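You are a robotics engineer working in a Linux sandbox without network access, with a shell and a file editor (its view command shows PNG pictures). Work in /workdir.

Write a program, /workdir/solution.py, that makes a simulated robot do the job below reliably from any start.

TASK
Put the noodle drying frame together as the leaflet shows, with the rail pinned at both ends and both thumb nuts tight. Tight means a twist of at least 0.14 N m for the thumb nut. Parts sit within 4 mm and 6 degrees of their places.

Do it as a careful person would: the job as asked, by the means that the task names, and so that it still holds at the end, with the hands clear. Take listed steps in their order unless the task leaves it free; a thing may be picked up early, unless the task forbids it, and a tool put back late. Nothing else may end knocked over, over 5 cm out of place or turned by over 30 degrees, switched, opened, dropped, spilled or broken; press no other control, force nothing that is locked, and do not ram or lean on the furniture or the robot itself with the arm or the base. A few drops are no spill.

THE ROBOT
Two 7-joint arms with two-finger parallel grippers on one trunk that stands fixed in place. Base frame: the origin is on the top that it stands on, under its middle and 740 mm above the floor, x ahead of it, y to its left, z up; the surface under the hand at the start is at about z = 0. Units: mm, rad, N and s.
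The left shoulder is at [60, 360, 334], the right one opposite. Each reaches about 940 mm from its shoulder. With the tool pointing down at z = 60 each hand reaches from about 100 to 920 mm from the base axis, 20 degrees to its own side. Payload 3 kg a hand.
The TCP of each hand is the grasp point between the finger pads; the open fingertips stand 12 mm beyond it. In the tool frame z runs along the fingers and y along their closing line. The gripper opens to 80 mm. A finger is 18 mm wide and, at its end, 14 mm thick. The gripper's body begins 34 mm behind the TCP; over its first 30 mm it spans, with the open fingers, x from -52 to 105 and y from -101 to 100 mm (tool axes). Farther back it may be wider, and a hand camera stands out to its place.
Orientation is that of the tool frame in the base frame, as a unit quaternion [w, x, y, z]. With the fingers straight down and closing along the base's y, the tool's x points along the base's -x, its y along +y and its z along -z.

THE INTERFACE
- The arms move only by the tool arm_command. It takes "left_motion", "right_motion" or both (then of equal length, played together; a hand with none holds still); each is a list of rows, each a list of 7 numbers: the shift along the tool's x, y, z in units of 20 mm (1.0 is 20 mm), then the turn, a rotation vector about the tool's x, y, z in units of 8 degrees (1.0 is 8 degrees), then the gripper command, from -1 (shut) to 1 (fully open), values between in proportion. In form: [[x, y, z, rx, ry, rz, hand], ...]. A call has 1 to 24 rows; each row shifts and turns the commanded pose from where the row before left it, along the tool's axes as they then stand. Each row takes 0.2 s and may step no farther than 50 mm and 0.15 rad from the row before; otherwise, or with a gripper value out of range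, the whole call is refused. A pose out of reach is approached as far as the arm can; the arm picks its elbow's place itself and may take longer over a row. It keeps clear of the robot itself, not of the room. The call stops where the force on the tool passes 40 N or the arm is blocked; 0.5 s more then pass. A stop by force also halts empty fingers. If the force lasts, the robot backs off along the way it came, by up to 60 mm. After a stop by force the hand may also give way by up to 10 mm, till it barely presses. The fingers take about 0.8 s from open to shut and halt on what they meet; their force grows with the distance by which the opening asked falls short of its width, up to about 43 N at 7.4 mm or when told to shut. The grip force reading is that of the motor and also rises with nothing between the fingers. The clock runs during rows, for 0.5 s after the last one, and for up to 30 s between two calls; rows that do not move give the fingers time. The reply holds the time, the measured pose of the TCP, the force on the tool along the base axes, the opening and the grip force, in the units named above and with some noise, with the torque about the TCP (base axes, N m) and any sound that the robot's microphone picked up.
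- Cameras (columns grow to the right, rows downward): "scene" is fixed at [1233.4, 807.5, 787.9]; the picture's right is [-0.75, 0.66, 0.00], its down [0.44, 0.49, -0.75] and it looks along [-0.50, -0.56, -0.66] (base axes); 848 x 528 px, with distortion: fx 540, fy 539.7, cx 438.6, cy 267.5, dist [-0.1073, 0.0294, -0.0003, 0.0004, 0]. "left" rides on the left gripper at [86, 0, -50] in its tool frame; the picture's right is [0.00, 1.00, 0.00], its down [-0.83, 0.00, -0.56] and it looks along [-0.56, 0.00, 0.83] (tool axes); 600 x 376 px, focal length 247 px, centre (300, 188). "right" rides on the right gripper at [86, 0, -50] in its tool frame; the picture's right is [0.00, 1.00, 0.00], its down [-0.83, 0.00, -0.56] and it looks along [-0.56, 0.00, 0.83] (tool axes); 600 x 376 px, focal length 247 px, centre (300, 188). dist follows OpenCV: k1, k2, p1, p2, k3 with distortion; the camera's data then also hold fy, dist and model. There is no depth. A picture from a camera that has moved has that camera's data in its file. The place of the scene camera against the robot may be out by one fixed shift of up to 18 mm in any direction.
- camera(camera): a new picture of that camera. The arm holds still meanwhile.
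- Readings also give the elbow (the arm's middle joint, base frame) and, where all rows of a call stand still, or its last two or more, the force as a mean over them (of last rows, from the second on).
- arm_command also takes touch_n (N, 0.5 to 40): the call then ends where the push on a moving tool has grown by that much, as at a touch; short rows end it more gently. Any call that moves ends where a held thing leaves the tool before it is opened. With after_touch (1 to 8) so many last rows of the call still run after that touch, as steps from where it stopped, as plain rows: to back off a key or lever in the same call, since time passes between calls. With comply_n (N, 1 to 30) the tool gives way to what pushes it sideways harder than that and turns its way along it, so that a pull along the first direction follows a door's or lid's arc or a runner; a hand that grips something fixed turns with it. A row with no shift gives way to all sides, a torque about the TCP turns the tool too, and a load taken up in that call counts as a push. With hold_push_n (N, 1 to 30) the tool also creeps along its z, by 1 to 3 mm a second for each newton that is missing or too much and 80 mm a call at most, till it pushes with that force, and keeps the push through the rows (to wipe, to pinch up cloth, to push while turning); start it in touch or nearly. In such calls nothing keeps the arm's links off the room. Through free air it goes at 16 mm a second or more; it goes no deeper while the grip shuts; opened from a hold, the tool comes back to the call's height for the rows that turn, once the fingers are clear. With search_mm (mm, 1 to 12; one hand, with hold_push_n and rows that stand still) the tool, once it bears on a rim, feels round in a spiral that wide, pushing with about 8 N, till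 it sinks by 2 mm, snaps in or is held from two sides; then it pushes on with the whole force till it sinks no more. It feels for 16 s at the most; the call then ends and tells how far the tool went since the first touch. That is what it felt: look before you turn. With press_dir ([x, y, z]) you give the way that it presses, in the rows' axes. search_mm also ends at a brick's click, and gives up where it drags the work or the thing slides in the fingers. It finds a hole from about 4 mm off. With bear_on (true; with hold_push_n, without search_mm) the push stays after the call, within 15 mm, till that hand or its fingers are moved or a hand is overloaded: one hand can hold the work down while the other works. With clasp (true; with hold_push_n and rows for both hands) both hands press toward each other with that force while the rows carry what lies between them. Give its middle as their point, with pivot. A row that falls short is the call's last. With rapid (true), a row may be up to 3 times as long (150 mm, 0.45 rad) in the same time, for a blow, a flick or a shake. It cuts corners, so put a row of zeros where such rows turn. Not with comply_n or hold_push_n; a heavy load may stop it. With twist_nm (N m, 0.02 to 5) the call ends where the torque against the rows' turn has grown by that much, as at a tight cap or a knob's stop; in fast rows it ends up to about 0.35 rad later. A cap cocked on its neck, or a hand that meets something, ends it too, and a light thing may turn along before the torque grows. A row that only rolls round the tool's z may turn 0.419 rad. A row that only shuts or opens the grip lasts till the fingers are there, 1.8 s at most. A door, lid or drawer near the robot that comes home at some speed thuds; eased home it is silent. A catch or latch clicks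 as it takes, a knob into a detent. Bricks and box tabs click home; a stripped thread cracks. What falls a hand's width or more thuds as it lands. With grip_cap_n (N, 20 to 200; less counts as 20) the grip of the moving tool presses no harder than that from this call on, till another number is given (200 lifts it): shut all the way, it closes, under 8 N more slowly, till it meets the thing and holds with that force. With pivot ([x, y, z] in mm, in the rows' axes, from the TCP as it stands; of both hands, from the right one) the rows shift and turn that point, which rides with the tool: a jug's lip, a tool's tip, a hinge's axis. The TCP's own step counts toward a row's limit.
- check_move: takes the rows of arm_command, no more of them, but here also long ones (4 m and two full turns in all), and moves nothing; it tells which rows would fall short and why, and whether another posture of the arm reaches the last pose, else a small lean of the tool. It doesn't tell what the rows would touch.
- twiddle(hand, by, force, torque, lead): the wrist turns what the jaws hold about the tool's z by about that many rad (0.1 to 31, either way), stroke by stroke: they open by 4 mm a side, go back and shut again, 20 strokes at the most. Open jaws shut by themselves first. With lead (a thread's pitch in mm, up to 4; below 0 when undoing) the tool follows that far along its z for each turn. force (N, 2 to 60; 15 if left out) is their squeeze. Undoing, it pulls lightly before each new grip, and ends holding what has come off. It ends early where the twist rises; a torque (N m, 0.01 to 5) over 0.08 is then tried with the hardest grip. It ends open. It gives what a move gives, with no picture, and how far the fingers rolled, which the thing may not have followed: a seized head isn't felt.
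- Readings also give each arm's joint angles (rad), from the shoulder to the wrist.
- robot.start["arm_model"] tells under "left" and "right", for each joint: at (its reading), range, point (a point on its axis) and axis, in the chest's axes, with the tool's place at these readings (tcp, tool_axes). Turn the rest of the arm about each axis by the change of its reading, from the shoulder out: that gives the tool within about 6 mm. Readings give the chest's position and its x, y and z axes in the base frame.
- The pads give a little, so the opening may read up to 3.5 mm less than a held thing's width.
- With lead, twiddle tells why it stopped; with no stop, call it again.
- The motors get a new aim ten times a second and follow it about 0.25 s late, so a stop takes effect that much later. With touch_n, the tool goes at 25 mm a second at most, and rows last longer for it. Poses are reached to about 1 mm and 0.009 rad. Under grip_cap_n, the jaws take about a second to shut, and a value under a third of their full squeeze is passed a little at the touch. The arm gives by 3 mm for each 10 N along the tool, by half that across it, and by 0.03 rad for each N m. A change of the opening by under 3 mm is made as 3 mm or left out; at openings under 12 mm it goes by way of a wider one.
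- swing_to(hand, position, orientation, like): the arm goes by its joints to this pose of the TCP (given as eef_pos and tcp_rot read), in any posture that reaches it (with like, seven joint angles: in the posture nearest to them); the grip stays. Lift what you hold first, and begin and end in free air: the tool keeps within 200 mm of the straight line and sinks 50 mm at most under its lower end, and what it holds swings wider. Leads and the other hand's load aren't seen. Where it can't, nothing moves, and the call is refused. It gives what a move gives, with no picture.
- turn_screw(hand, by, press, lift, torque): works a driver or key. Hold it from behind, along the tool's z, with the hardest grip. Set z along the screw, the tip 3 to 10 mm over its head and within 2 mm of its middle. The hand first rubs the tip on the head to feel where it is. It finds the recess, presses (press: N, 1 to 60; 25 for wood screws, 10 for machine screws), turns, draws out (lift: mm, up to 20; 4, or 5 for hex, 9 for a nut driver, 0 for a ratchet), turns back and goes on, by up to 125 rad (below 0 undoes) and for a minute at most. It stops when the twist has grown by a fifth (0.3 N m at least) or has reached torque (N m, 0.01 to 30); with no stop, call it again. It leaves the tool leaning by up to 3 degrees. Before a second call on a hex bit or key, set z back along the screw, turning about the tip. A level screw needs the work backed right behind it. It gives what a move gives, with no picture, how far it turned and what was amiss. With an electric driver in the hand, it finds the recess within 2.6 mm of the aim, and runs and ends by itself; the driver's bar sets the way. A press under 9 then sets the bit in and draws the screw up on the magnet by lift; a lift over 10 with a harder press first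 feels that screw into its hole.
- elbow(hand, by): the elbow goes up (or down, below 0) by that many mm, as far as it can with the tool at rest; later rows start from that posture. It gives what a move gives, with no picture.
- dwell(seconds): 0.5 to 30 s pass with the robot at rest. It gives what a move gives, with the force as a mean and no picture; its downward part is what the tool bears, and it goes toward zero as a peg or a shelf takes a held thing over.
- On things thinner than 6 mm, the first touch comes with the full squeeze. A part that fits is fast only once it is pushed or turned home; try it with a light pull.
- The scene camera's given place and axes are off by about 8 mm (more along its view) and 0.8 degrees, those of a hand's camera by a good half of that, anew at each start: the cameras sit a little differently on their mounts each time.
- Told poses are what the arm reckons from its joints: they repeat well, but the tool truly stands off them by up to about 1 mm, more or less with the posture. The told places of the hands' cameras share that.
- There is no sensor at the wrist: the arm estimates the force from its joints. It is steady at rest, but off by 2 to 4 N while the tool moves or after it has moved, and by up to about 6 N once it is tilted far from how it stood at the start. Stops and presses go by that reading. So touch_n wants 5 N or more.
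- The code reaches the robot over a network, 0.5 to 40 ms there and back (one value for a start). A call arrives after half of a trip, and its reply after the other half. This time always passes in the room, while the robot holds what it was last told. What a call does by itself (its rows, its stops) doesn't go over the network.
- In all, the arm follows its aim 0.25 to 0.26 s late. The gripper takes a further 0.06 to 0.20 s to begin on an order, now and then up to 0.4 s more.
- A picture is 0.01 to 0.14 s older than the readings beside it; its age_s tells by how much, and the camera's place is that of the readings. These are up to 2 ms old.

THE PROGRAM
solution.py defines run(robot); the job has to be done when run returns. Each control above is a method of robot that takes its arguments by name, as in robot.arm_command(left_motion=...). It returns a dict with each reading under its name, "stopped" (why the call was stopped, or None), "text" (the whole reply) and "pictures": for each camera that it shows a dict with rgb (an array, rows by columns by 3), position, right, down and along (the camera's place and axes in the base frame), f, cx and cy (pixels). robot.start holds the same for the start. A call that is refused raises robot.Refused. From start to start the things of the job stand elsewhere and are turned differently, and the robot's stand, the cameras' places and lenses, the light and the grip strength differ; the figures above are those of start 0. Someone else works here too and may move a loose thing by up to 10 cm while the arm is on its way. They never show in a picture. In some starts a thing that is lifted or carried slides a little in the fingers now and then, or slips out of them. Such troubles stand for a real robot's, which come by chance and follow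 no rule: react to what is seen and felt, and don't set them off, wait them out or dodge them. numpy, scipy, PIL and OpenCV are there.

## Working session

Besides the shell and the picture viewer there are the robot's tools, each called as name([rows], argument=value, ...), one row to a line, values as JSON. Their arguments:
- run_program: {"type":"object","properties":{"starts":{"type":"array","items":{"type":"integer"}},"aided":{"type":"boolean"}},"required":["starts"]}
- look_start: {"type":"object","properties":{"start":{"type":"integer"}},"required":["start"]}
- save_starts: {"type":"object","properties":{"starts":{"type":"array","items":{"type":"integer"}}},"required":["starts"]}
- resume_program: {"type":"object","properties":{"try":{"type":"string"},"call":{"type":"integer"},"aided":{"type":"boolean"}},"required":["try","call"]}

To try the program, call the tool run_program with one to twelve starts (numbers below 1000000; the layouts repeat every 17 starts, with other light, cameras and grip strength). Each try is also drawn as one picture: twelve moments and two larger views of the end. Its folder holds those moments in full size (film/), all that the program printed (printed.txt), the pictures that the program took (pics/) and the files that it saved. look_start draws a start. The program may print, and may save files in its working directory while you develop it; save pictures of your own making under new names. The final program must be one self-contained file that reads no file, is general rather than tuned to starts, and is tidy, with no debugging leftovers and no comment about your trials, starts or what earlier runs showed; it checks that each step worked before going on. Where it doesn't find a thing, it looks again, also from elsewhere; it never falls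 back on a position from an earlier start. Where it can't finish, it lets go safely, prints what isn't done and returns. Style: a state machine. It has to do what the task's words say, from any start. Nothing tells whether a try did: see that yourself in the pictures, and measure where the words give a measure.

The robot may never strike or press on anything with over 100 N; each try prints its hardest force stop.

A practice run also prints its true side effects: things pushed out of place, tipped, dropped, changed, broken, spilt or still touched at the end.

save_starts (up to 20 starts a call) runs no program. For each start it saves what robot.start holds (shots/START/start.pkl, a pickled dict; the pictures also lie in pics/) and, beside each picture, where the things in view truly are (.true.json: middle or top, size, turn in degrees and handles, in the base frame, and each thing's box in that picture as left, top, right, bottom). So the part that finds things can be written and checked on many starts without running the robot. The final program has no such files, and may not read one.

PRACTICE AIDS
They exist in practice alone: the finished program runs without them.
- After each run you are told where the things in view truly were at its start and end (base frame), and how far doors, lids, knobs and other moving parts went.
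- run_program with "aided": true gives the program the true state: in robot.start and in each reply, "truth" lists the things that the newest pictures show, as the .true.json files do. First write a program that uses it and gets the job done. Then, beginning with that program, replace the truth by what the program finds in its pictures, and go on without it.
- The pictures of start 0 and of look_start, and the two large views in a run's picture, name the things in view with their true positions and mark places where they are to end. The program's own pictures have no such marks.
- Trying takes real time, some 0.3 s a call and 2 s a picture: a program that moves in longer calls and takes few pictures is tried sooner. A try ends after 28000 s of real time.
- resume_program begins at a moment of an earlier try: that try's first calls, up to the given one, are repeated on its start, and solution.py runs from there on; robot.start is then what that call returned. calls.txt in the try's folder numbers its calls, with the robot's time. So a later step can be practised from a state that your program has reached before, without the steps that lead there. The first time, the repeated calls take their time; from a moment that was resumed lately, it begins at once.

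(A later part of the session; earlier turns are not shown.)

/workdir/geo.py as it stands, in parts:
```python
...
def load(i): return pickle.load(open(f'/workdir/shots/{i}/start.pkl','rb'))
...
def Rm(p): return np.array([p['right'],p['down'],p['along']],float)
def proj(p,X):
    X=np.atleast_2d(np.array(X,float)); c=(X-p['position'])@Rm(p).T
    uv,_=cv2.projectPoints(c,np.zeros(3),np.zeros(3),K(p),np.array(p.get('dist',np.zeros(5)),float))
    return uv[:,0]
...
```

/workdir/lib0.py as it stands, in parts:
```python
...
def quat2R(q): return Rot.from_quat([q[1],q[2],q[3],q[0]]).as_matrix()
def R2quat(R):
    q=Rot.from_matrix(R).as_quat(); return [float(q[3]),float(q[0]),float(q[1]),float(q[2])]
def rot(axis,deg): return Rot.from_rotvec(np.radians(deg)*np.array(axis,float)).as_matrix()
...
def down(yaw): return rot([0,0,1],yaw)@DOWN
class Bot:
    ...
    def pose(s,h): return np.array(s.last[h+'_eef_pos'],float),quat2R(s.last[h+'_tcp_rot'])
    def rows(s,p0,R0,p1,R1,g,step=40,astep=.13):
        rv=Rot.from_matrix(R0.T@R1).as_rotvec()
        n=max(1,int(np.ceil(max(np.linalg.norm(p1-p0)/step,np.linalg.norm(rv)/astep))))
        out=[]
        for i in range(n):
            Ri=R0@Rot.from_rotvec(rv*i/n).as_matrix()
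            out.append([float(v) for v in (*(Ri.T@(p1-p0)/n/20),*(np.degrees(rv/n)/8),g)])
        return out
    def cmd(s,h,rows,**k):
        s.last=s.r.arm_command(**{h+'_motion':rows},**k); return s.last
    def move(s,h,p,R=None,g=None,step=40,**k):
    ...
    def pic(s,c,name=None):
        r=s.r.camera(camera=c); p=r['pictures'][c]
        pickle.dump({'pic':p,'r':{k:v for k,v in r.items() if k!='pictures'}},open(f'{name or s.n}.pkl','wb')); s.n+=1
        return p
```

View /workdir/runs/003_start0/film.png

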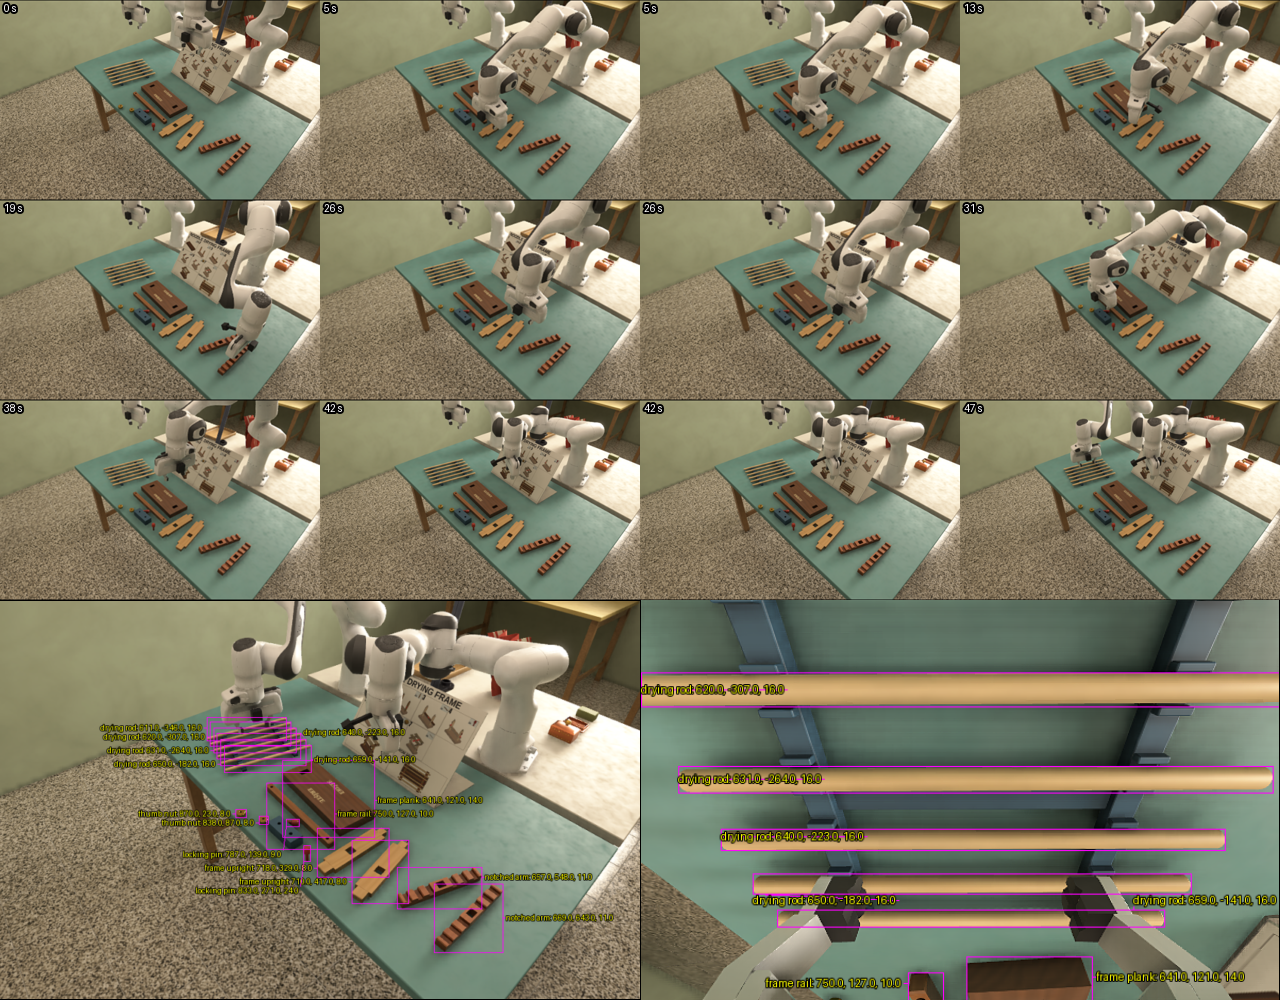

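```bash
cd /workdir; cat > m.py <<'E'
import sys,pickle,numpy as np
from PIL import Image,ImageDraw
def mont(files,out,cols=3,sc=1):
    ims=[]
    for f in files:
        im=Image.fromarray(pickle.load(open(f,'rb'))['pic']['rgb']) if f.endswith('.pkl') else Image.open(f).convert('RGB')
        im=im.resize((int(600*sc),int(376*sc)),Image.LANCZOS); ImageDraw.Draw(im).text((3,3),f.split('/')[-1],fill=(255,255,0)); ims.append(im)
    w,h=ims[0].size; rows=(len(ims)+cols-1)//cols
    W=Image.new('RGB',(w*cols,h*rows))
    for k,im in enumerate(ims): W.paste(im,((k%cols)*w,(k//cols)*h))
    W.save(out)
if __name__=='__main__':
    mont(sys.argv[3:],'/workdir/v/a.png',int(sys.argv[1]),float(sys.argv[2]))
E
python3 m.py 3 1 runs/003_start0/p{0,1,2,3,4,5,6,7,9,10,11,12,13}.pkl runs/003_start0/l{0,1}.pkl
```

```text
(no output)
```

View /workdir/v/a.png

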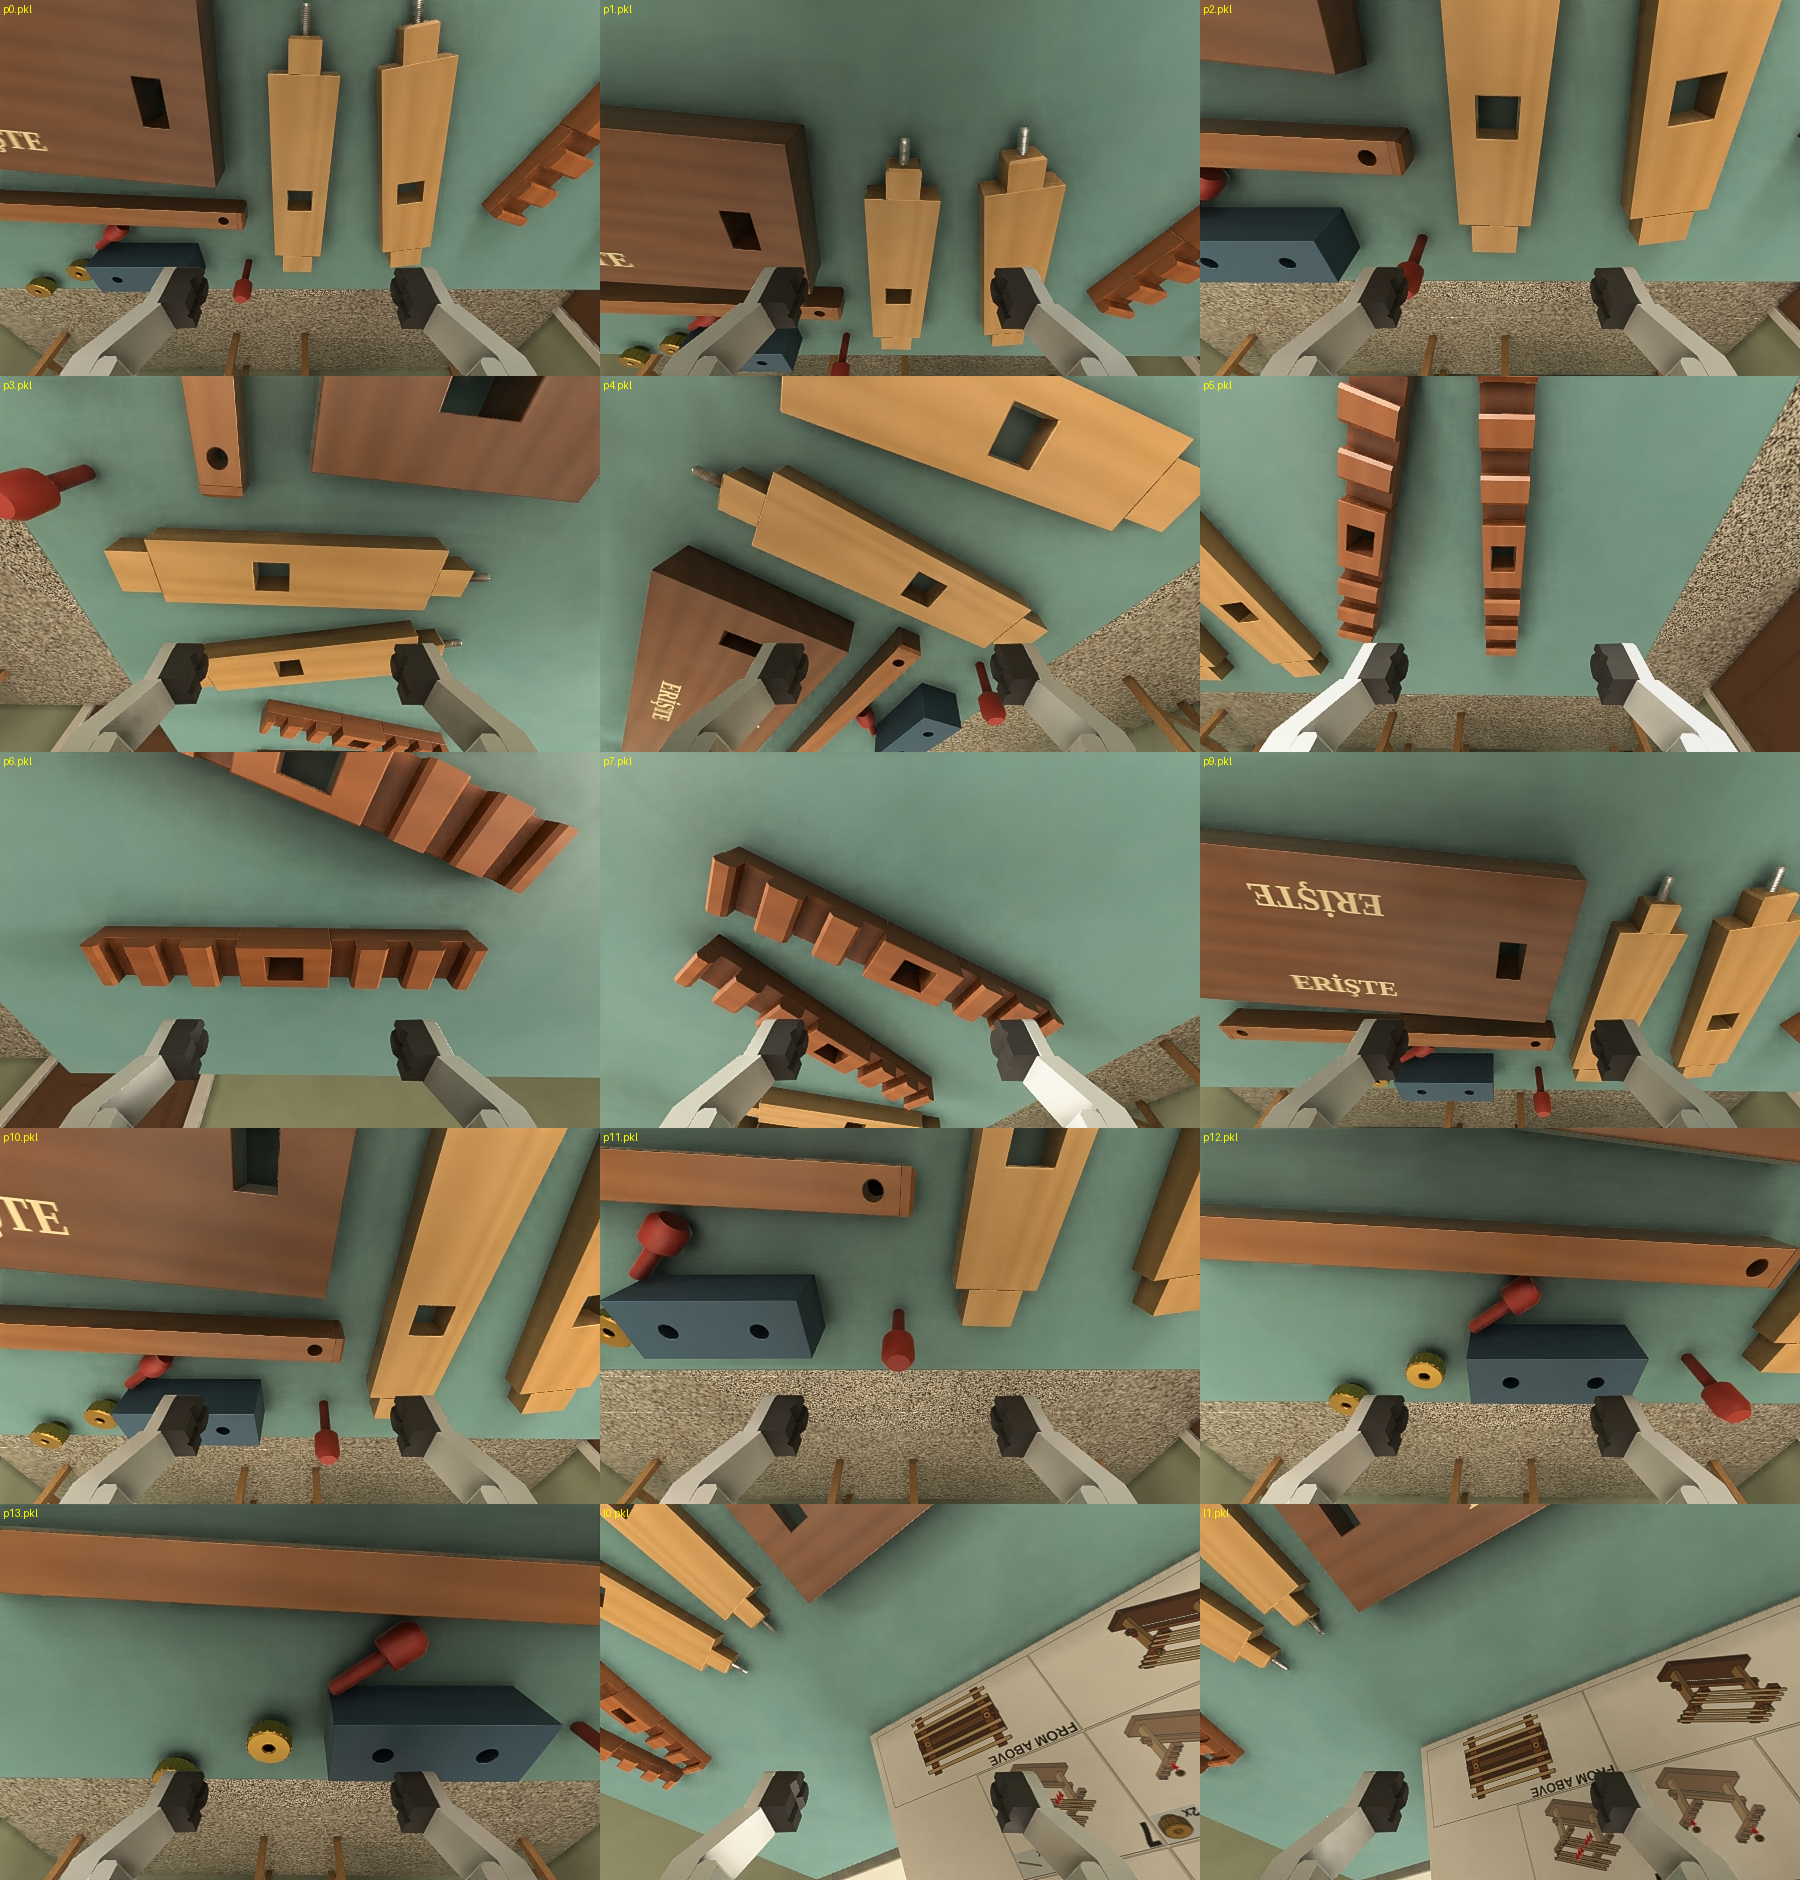

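```bash
cd /workdir; cat >> geo.py <<'E'
def plane_view(p,o,eu,ev,u0,u1,v0,v1,s=6,grid=10):
    """picture of the plane through o; u to the right, v downward"""
    us=np.arange(u0*s,u1*s)/s; vs=np.arange(v0*s,v1*s)/s
    V,U=np.meshgrid(vs,us,indexing='ij')
    P=np.array(o,float)+U[...,None]*np.array(eu,float)+V[...,None]*np.array(ev,float)
    uv=proj(p,P.reshape(-1,3)) if 'dist' in p else None
    if uv is None:
        c=(P.reshape(-1,3)-p['position'])@Rm(p).T; uv=c[:,:2]/np.maximum(c[:,2:],1e-3)*p['f']+[p['cx']-.5,p['cy']-.5]
    im=cv2.remap(p['rgb'],uv[:,0].reshape(U.shape).astype('f4'),uv[:,1].reshape(U.shape).astype('f4'),cv2.INTER_CUBIC).copy()
    if grid:
        ov=im.copy()
        for u in range(int(np.ceil(u0/grid))*grid,int(u1),grid):
            cv2.line(ov,(int((u-u0)*s),0),(int((u-u0)*s),im.shape[0]),(0,255,255),1)
        for v in range(int(np.ceil(v0/grid))*grid,int(v1),grid):
            cv2.line(ov,(0,int((v-v0)*s)),(im.shape[1],int((v-v0)*s)),(0,255,255),1)
        im=cv2.addWeighted(im,.7,ov,.3,0)
        for u in range(int(np.ceil(u0/grid))*grid,int(u1),grid): cv2.putText(im,str(u),(int((u-u0)*s)+1,10),0,.35,(255,255,255),1)
        for v in range(int(np.ceil(v0/grid))*grid,int(v1),grid): cv2.putText(im,str(v),(0,int((v-v0)*s)-1),0,.35,(255,255,255),1)
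    return im
def pk(f): return pickle.load(open(f,'rb'))['pic']
def yawv(d): return np.array([np.cos(np.radians(d)),np.sin(np.radians(d)),0])
def vstack(ims,out):
    w=max(i.shape[1] for i in ims)
    im=np.vstack([np.pad(i,((0,4),(0,w-i.shape[1]),(0,0))) for i in ims]); cv2.imwrite(out,im[...,::-1])
E
python3 - <<'E'
from geo import *
d='runs/003_start0/'
ims=[plane_view(pk(d+'p3.pkl'),[718,329,16],yawv(181),yawv(271),-125,125,-32,32),
plane_view(pk(d+'p6.pkl'),[669,643,22],yawv(180),yawv(270),-125,125,-25,25),
plane_view(pk(d+'p6.pkl'),[669,643-14,0],yawv(180),[0,0,-1],-125,125,-28,5),
plane_view(pk(d+'p10.pkl'),[750,127,20],yawv(87),yawv(-3),-85,165,-20,20),
plane_view(pk(d+'p9.pkl'),[641,121,28],yawv(84),yawv(-6),-85,165,-65,65),
]
vstack(ims,'v/a.png')
E
```

```text
(no output)
```

View /workdir/v/a.png

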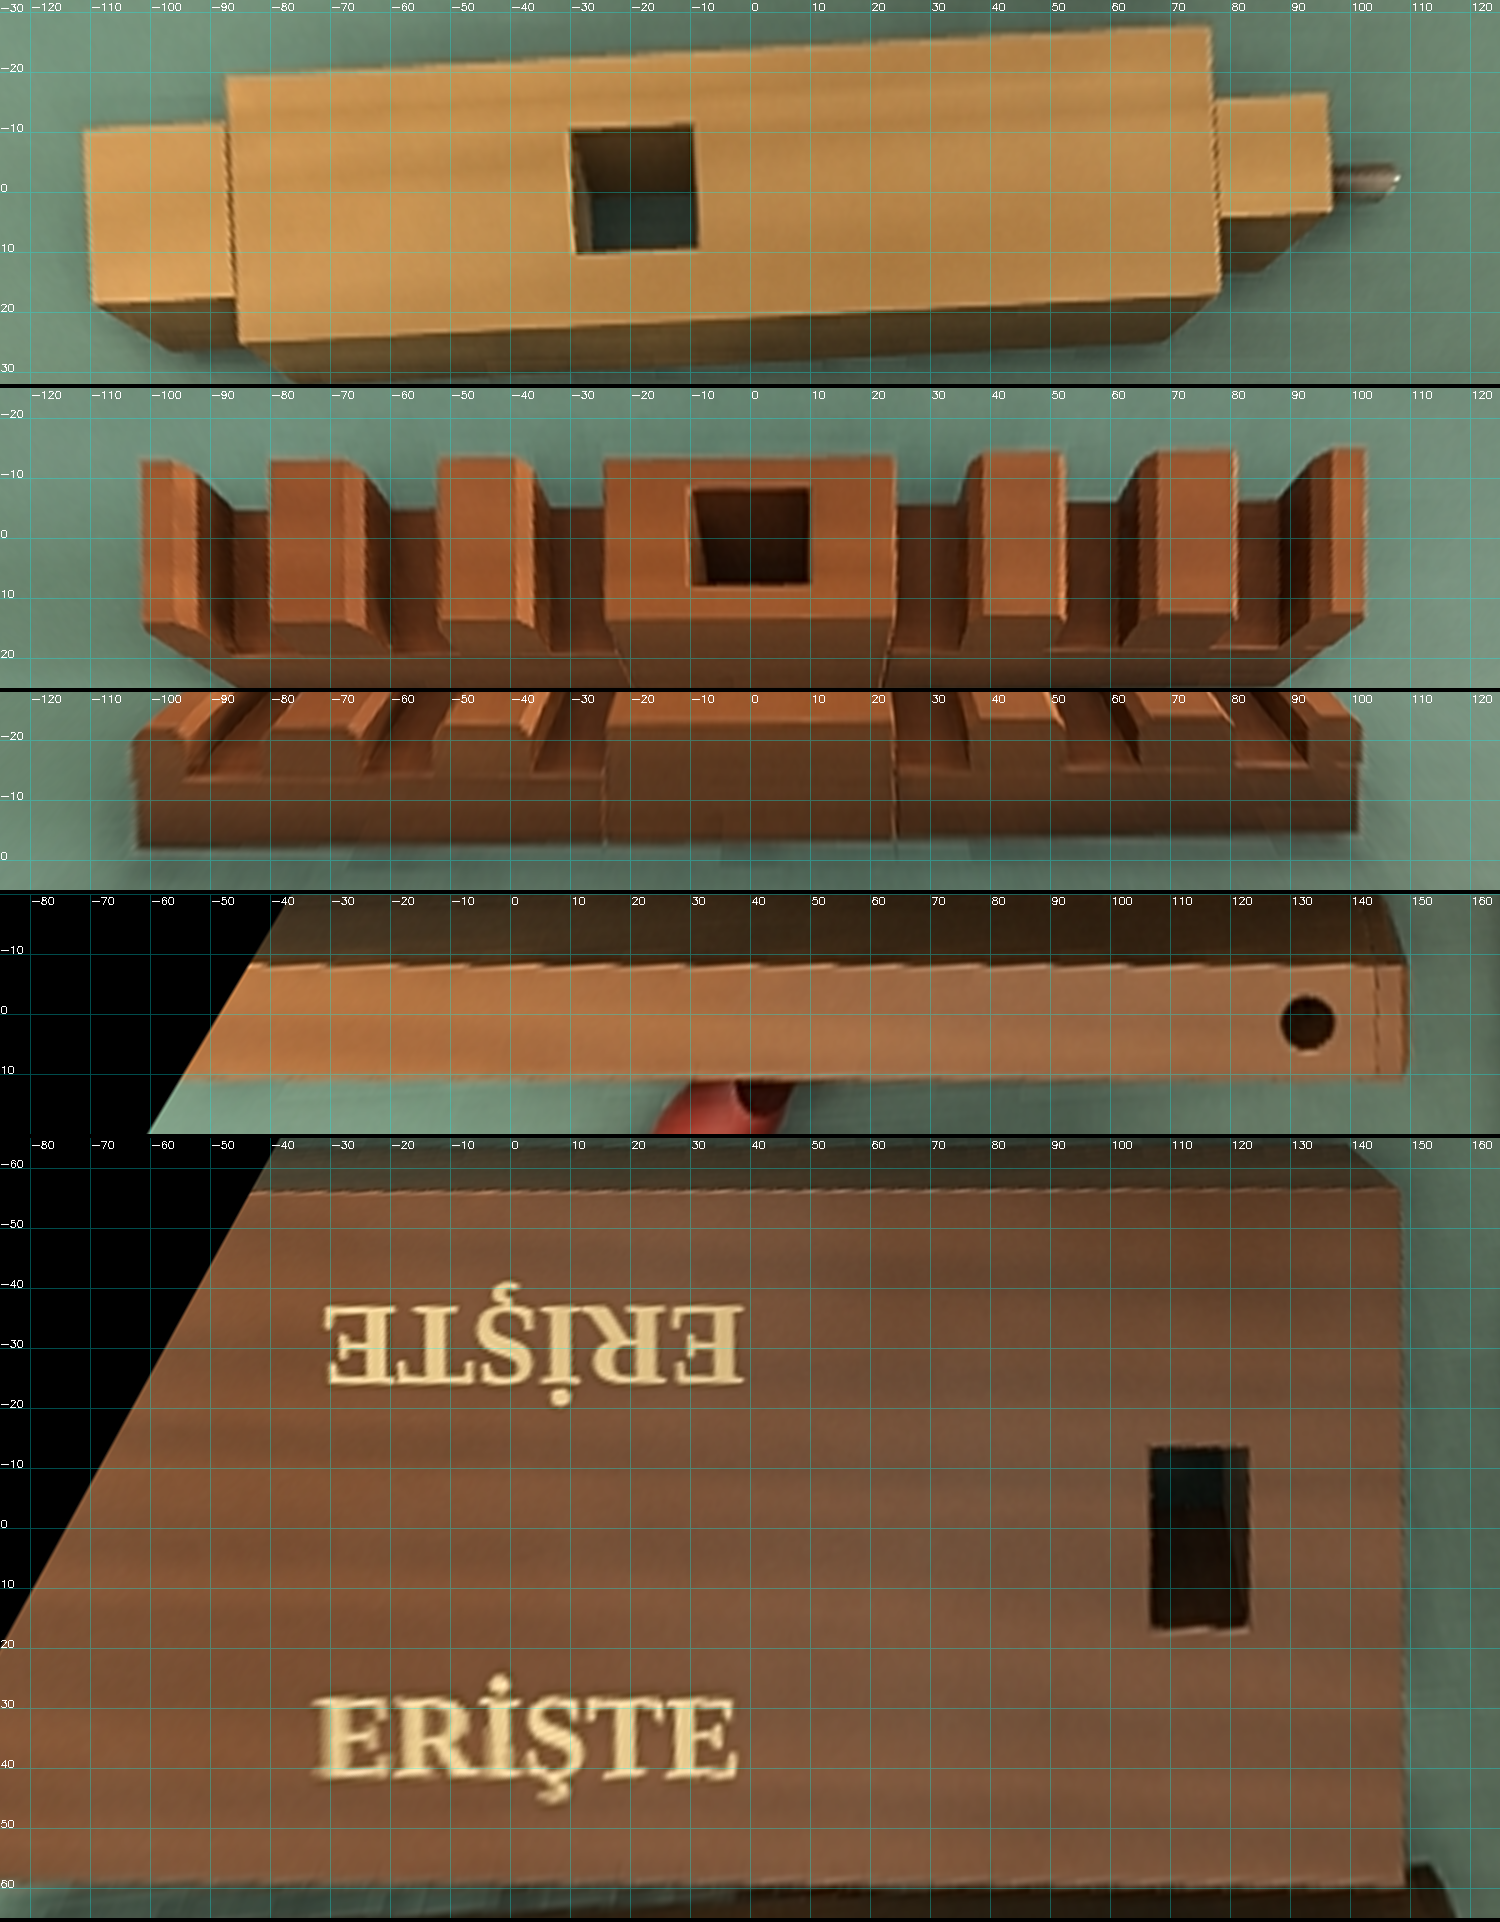

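```bash
cd /workdir; cat > e2.py <<'E'
def run(robot):
    b=Bot(robot)
    def show(r,h='left'): print(r['time'],r['stopped'],r[h+'_eef_pos'],r[h+'_tcp_rot'],r[h+'_joint angles'],r[h+'_ft_force'],r[h+'_finger_gap'])
    b.move('left',[640,130,230],down(0))
    for i in range(3): show(b.cmd('left',[[0,0,0,0,0,0,1]]))
    for i in range(4): show(b.cmd('left',[[0.01,0,0,0,0,0,1]]))
    for i in range(2): show(b.cmd('left',[[0,0,0,0,0,0,1]]*3))
    b.move('right',[640,-70,240],rot([1,0,0],56)@down(90))
    for k,(yaw,g) in enumerate([(0,1),(0,-.55),(45,-.55),(90,-.55),(90,1),(0,1),(-45,1),(-90,1),(-90,-.55)]):
        b.move('left',[640,130,160],down(yaw),g=g); b.cmd('left',[[0,0,0,0,0,0,g]]*3); b.pic('right',f'h{k}')
    b.move('left',[640,180,130],down(0),g=1); b.pic('right','h9')
    for g in (1,.5,0,-.5,-.8,-1):
        show(b.cmd('left',[[0,0,0,0,0,0,g]])); b.pic('left',f'g{g}')
    b.move('right',[560,-260,300],down(0))
    b.move('left',[640,330,300],down(0))
    R=rot([1,0,0],-70)@down(-90)
    print(robot.check_move(left_motion=b.rows(*b.pose('left'),np.array([640,260,200.]),R,1,1000,10))['text'])
    r=robot.swing_to(hand='left',position=[640,260,200],orientation=R2quat(R)); b.last=r; show(r); print(r['text'][:300])
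    b.pic('scene','s0')
    for i in range(3): show(b.cmd('left',[[1,0,0,0,0,0,1]]*2))
    r=robot.elbow(hand='left',by=-50); b.last=r; show(r)
    for i in range(3): show(b.cmd('left',[[-1,0,0,0,0,0,1]]*2))
    r=robot.swing_to(hand='left',position=[640,330,300],orientation=R2quat(down(0)),like=[0.5,.2,-.5,2,0,1,0]); b.last=r; show(r)
    for i in range(3): show(b.cmd('left',[[0,0,1,0,0,0,1]]*2))
E
cat lib0.py e2.py > solution.py
```

```text
(no output)
```

run_program(starts=[0])

```text
start 0: the program ran to its end; ended at 71 s after 68 calls; force stops 0; side effects: none; picture: runs/004_start0/film.png
truly, at the start (base frame, mm): frame plank middle [641.0, 121.0, 14.0], turned 84.0 degrees; frame upright middle [718.0, 329.0, 8.0], turned 1.0 degrees; notched arm middle [669.0, 643.0, 11.0], turned 90.0 degrees; locking pin middle [787.0, 139.0, 9.0], turned -140.0 degrees; frame upright middle [710.0, 417.0, 8.0], turned 14.0 degrees; notched arm middle [657.0, 548.0, 11.0], turned 70.0 degrees; locking pin middle [833.0, 271.0, 24.0], turned -141.0 degrees; frame rail middle [750.0, 127.0, 10.0], turned 87.0 degrees; drying rod middle [611.0, -346.0, 16.0], turned 167.0 degrees; drying rod middle [620.0, -307.0, 16.0], turned 167.0 degrees; drying rod middle [631.0, -264.0, 16.0], turned 167.0 degrees; drying rod middle [640.0, -223.0, 16.0], turned 167.0 degrees; drying rod middle [650.0, -182.0, 16.0], turned 167.0 degrees; drying rod middle [659.0, -141.0, 16.0], turned 167.0 degrees; thumb nut middle [870.0, 23.0, 8.0], turned 16.0 degrees; thumb nut middle [838.0, 87.0, 8.0], turned 0.0 degrees
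truly, at the end (base frame, mm): frame plank middle [641.0, 121.0, 14.0], turned 84.0 degrees; frame upright middle [718.0, 329.0, 8.0], turned 1.0 degrees; notched arm middle [669.0, 643.0, 11.0], turned 90.0 degrees; locking pin middle [787.0, 139.0, 9.0], turned -140.0 degrees; frame upright middle [712.0, 422.0, 8.0], turned 11.0 degrees; notched arm middle [657.0, 548.0, 11.0], turned 70.0 degrees; locking pin middle [833.0, 271.0, 24.0], turned -141.0 degrees; frame rail middle [750.0, 127.0, 10.0], turned 87.0 degrees; drying rod middle [611.0, -346.0, 16.0], turned 167.0 degrees; drying rod middle [620.0, -307.0, 16.0], turned 167.0 degrees; drying rod middle [631.0, -264.0, 16.0], turned 167.0 degrees; drying rod middle [640.0, -223.0, 16.0], turned 167.0 degrees; drying rod middle [650.0, -182.0, 16.0], turned 167.0 degrees; drying rod middle [659.0, -141.0, 16.0], turned 167.0 degrees; thumb nut middle [870.0, 23.0, 8.0], turned 16.0 degrees; thumb nut middle [838.0, 87.0, 8.0], turned 0.0 degrees
one [639.9, 180.8, 130.0] [0.004, 0.001, 1.0, 0.002] [0.215, 0.452, 0.089, 2.011, -0.072, 0.675, 0.347] [0.7, -0.6, 1.3] 8.9
48.1 None [639.9, 180.8, 129.9] [0.004, 0.001, 1.0, 0.002] [0.215, 0.452, 0.089, 2.011, -0.072, 0.675, 0.347] [0.8, -0.8, 1.2] 0.0
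right t 51.5 to [ 560 -260  300] err [0.  0.  0.3] [-0.34 -0.11 -0.11] F [1.1, 2.5, 1.1] gap 79.9 q [0.105, -0.079, 0.093, 2.248, 0.003, 0.97, 0.197]
left t 53.2 to [640 330 300] err [ 0.1  0.9 -0.1] [-0.23  0.   -0.11] F [1.7, -0.9, -0.3] gap 79.9 q [0.024, 0.127, 0.026, 1.991, 0.002, 1.023, 0.047]
every row is in reach
57.2 None [640.3, 260.1, 200.2] [0.405, 0.579, 0.579, -0.406] [-0.445, 0.504, 0.346, 1.976, 1.126, 1.271, -2.398] [0.2, -1.8, -0.3] 79.9
time: 57.2
left_eef_pos: [640.3, 260.1, 200.2]
left_tcp_rot: [0.405, 0.579, 0.579, -0.406]
left_ft_force: [0.2, -1.8, -0.3]
left_moment: [0.01, -0.01, 0.13]
left_finger_gap: 79.9
left_finger_force: 0.0
left_joint angles: [-0.445, 0.504, 0.346, 1.976, 1.126, 1.271, -2.398]
left_elbow: [271.0, 429.9, 
58.1 None [639.8, 273.7, 162.2] [0.405, 0.579, 0.579, -0.406] [-0.45, 0.586, 0.328, 1.951, 1.105, 1.258, -2.45] [0.4, -2.8, -1.5] 79.9
59.0 None [640.0, 287.3, 124.5] [0.406, 0.579, 0.579, -0.406] [-0.456, 0.674, 0.309, 1.913, 1.084, 1.248, -2.496] [0.7, -2.1, -0.5] 79.9
60.0 None [642.0, 300.6, 91.6] [0.398, 0.585, 0.585, -0.397] [-0.45, 0.742, 0.288, 1.873, 1.056, 1.22, -2.524] [1.2, -4.6, 12.8] 79.9
61.4 None [641.2, 301.2, 90.8] [0.394, 0.587, 0.586, -0.395] [-0.944, 0.972, 0.841, 1.923, 0.588, 0.932, -2.283] [-1.9, -2.5, 12.3] 79.9
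62.3 None [639.3, 287.1, 125.1] [0.405, 0.579, 0.58, -0.405] [-0.977, 0.923, 0.901, 1.965, 0.632, 0.946, -2.264] [-0.1, -0.8, -1.7] 79.9
63.2 None [640.1, 273.8, 163.0] [0.404, 0.579, 0.58, -0.406] [-1.002, 0.855, 0.958, 1.998, 0.667, 0.951, -2.225] [-0.4, -0.8, -1.6] 79.9
64.1 None [639.5, 259.6, 200.0] [0.404, 0.579, 0.58, -0.406] [-1.028, 0.785, 1.021, 2.025, 0.707, 0.958, -2.187] [0.0, 0.7, -1.8] 79.9
67.8 None [639.8, 330.1, 299.8] [-0.001, 0.0, 1.0, -0.002] [0.482, 0.141, -0.449, 1.99, 0.075, 1.026, -0.002] [0.6, 0.0, -2.0] 79.9
68.7 None [640.2, 330.0, 259.7] [-0.002, 0.0, 1.0, -0.002] [0.469, 0.194, -0.436, 2.035, 0.105, 0.937, -0.021] [0.1, -0.7, -0.3] 79.9
69.6 None [640.0, 329.4, 220.1] [-0.002, 0.0, 1.0, -0.002] [0.457, 0.251, -0.419, 2.072, 0.14, 0.846, -0.045] [-0.3, 1.1, 1.3] 79.9
70.5 None [639.6, 330.7, 179.3] [-0.002, 0.0, 1.0, -0.002] [0.436, 0.321, -0.396, 2.093, 0.183, 0.763, -0.075] [1.4, -0.4, 0.6] 79.9
```

```bash
cd /workdir; head -12 runs/004_start0/printed.txt | cut -c1-170; python3 m.py 3 1 runs/004_start0/h{1,2,3,5,7,8}.pkl runs/004_start0/g{1,-0.5,-1}.pkl
```

```text
left t 2.3 to [640 130 230] err [-0.7  1.5  0.2] [0. 0. 0.] F [0.8, -0.6, -0.8] gap 79.9 q [0.241, 0.333, 0.147, 1.897, -0.059, 0.916, 0.415]
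3.8 None [639.5, 130.0, 230.0] [0.0, 0.0, 1.0, 0.0] [0.243, 0.335, 0.147, 1.894, -0.061, 0.918, 0.417] [-0.1, 0.4, 0.4] 79.9
4.5 None [639.5, 130.1, 230.0] [0.0, 0.0, 1.0, 0.0] [0.243, 0.335, 0.147, 1.894, -0.061, 0.916, 0.417] [-0.4, 0.5, 0.3] 79.9
5.2 None [639.6, 130.0, 230.1] [0.0, 0.0, 1.0, 0.0] [0.243, 0.335, 0.147, 1.894, -0.061, 0.916, 0.417] [-0.3, 0.6, 0.3] 79.9
5.9 None [639.5, 130.0, 230.0] [0.0, 0.0, 1.0, 0.0] [0.243, 0.335, 0.147, 1.894, -0.061, 0.916, 0.417] [-0.4, 0.3, 0.4] 79.9
6.6 None [639.5, 130.0, 230.0] [0.0, 0.0, 1.0, 0.0] [0.243, 0.335, 0.147, 1.894, -0.061, 0.916, 0.417] [-0.2, 0.4, 0.3] 79.9
7.3 None [639.6, 130.0, 230.0] [0.0, 0.0, 1.0, 0.0] [0.243, 0.335, 0.147, 1.894, -0.061, 0.916, 0.417] [-0.2, 0.5, 0.2] 79.9
8.0 None [639.6, 130.1, 230.0] [0.0, 0.0, 1.0, 0.0] [0.243, 0.335, 0.147, 1.894, -0.061, 0.916, 0.417] [-0.2, 0.4, 0.2] 79.9
9.1 None [639.6, 130.1, 230.0] [0.0, 0.0, 1.0, 0.0] [0.243, 0.335, 0.147, 1.894, -0.061, 0.916, 0.417] [-0.3, 0.5, 0.2] 79.9
10.2 None [639.6, 130.0, 230.1] [0.0, 0.0, 1.0, 0.0] [0.243, 0.335, 0.147, 1.894, -0.061, 0.916, 0.417] [-0.2, 0.4, 0.1] 79.9
right t 13.5 to [640 -70 240] err [0.6 0.2 0.7] [ 0.28 -0.19  0.18] F [1.4, -0.5, 2.1] gap 79.9 q [0.086, 0.377, 0.216, 1.96, 1.204, 0.934, -2.135]
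left t 14.4 to [640 130 160] err [0.  0.3 0.3] [0. 0. 0.] F [0.1, -0.1, 0.6] gap 79.9 q [0.25, 0.443, 0.134, 1.929, -0.082, 0.775, 0.429]
```

View /workdir/v/a.png

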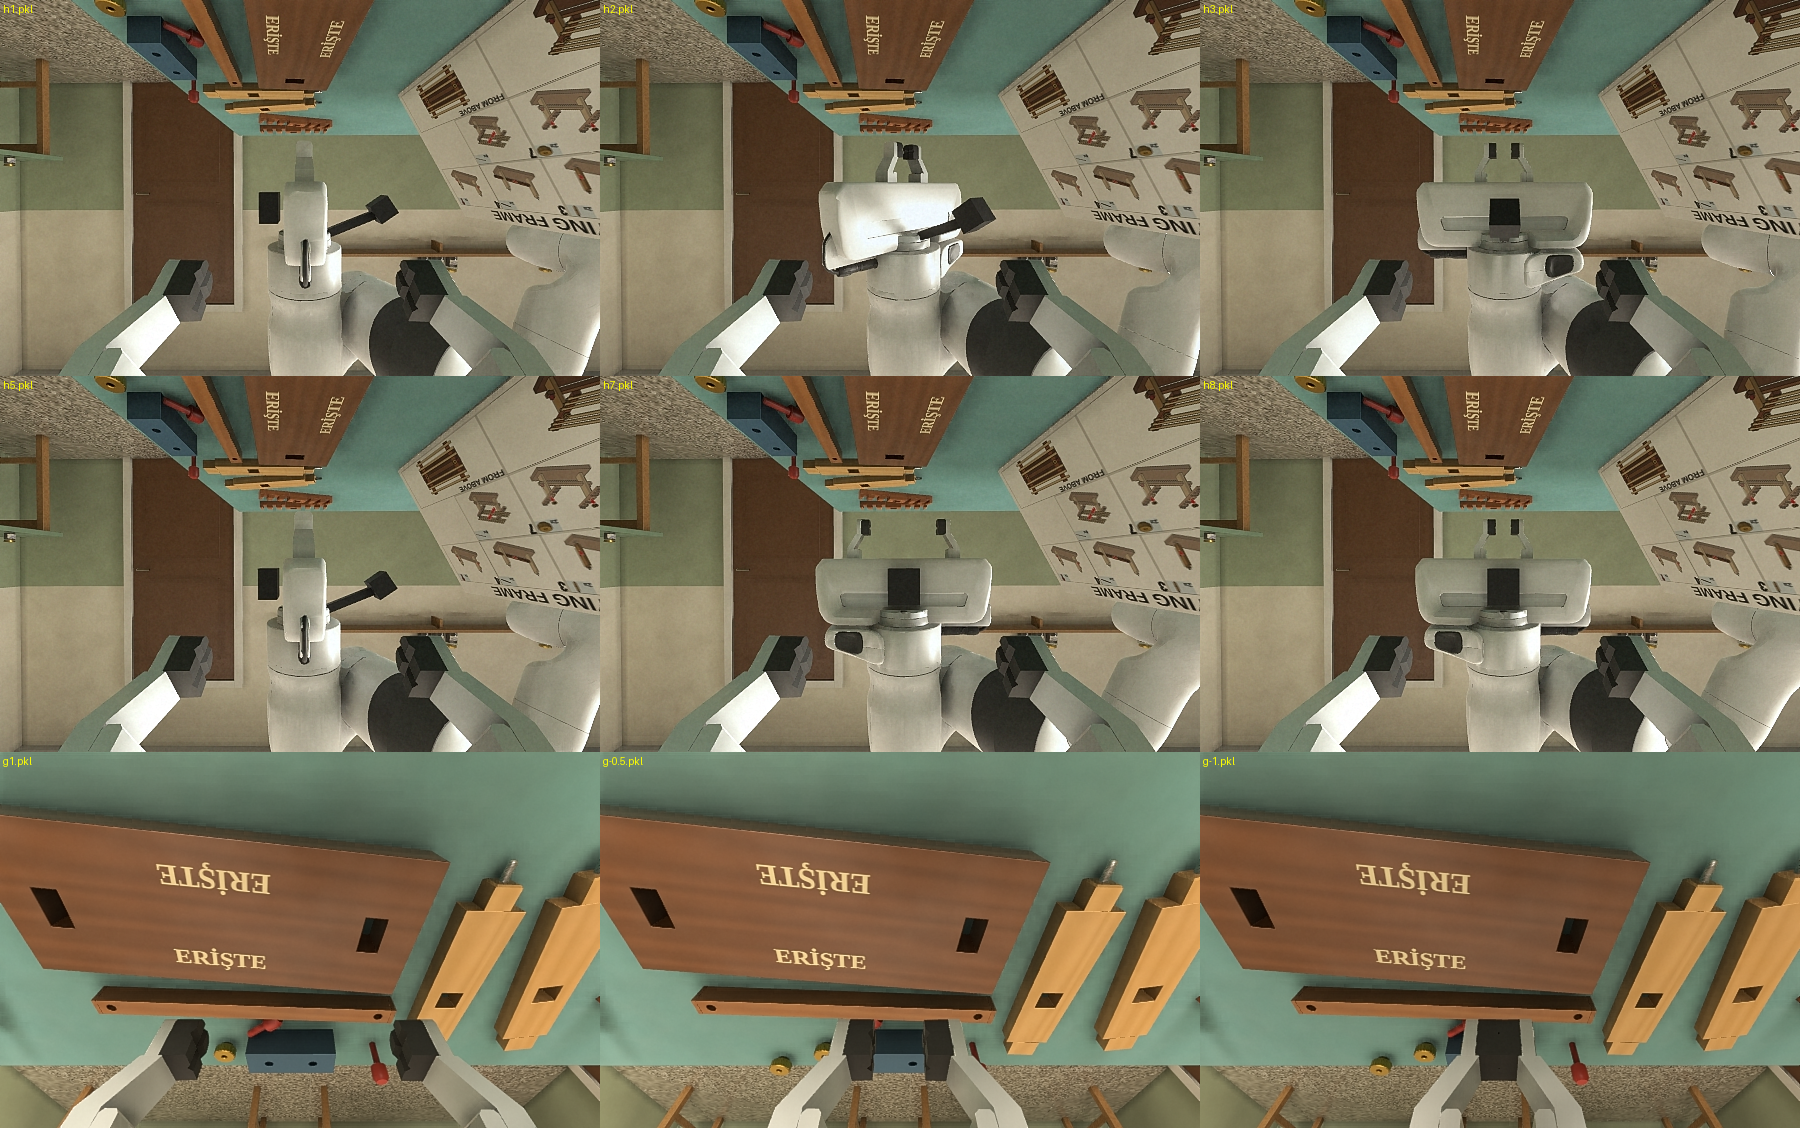

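```bash
cd /workdir; python3 - <<'E'
from geo import *
from lib0 import quat2R
d='runs/004_start0/'
ims=[]
for f,ax,r in (('h1',0,(-75,125)),('h8',1,(-115,115))):
    D=pickle.load(open(d+f+'.pkl','rb')); p=np.array(D['r']['left_eef_pos']); R=quat2R(D['r']['left_tcp_rot'])
    ims.append(plane_view(D['pic'],p,R[:,ax],R[:,2],*r,-190,25,s=3.6))
cv2.imwrite('v/a.png',np.hstack(ims)[...,::-1])
E
```

```text
Traceback (most recent call last):
  File "<stdin>", line 6, in <module>
KeyError: 'left_eef_pos'
```

View /workdir/v/a.png

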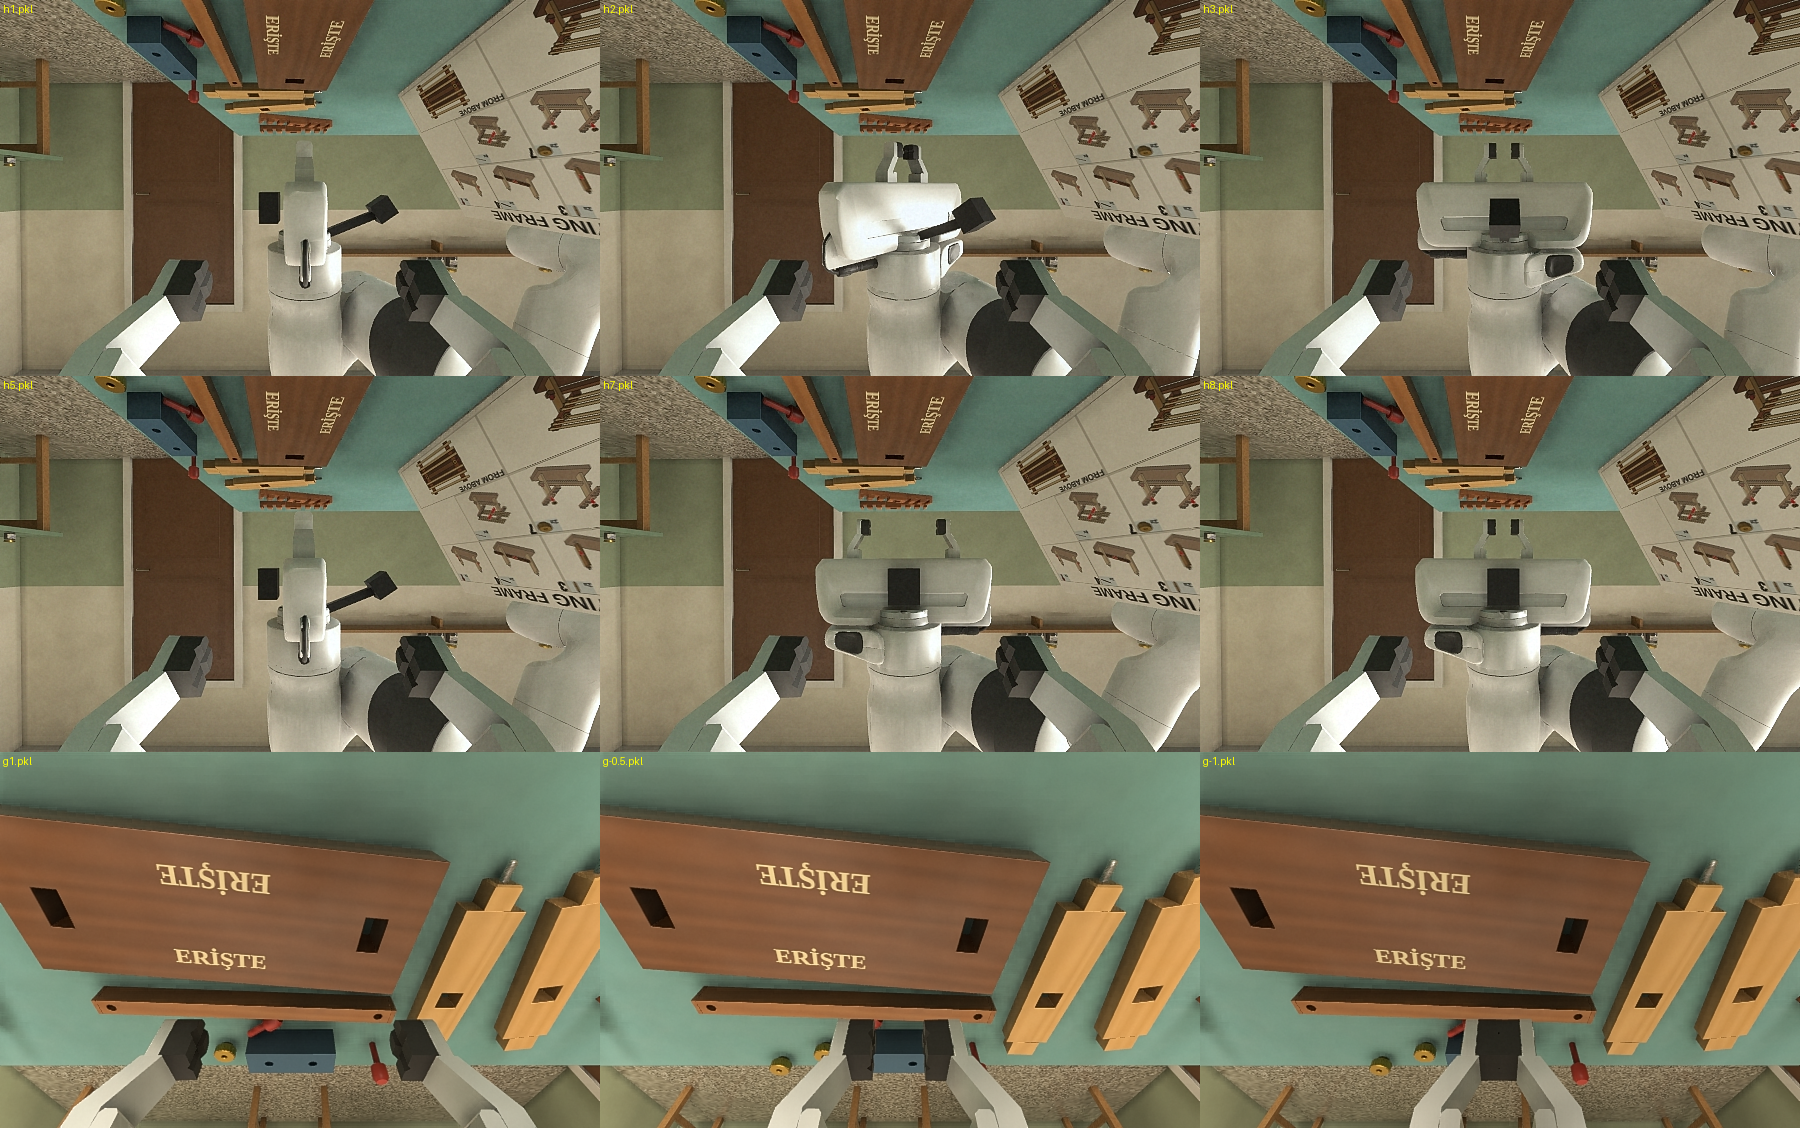

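```bash
cd /workdir; python3 - <<'E'
from geo import *
from lib0 import *
d='runs/004_start0/'
ims=[]
for f,ax,r,yaw in (('h1',0,(-75,125),0),('h8',1,(-115,115),-90)):
    D=pickle.load(open(d+f+'.pkl','rb')); p=np.array([640,130,160]); R=down(yaw)
    ims.append(plane_view(D['pic'],p,R[:,ax],R[:,2],*r,-190,25,s=3))
print(D['r'])
cv2.imwrite('v/b.png',np.hstack(ims)[...,::-1])
E
```

```text
{'stopped': None, 'text': 'taken', 'taken': ''}
```

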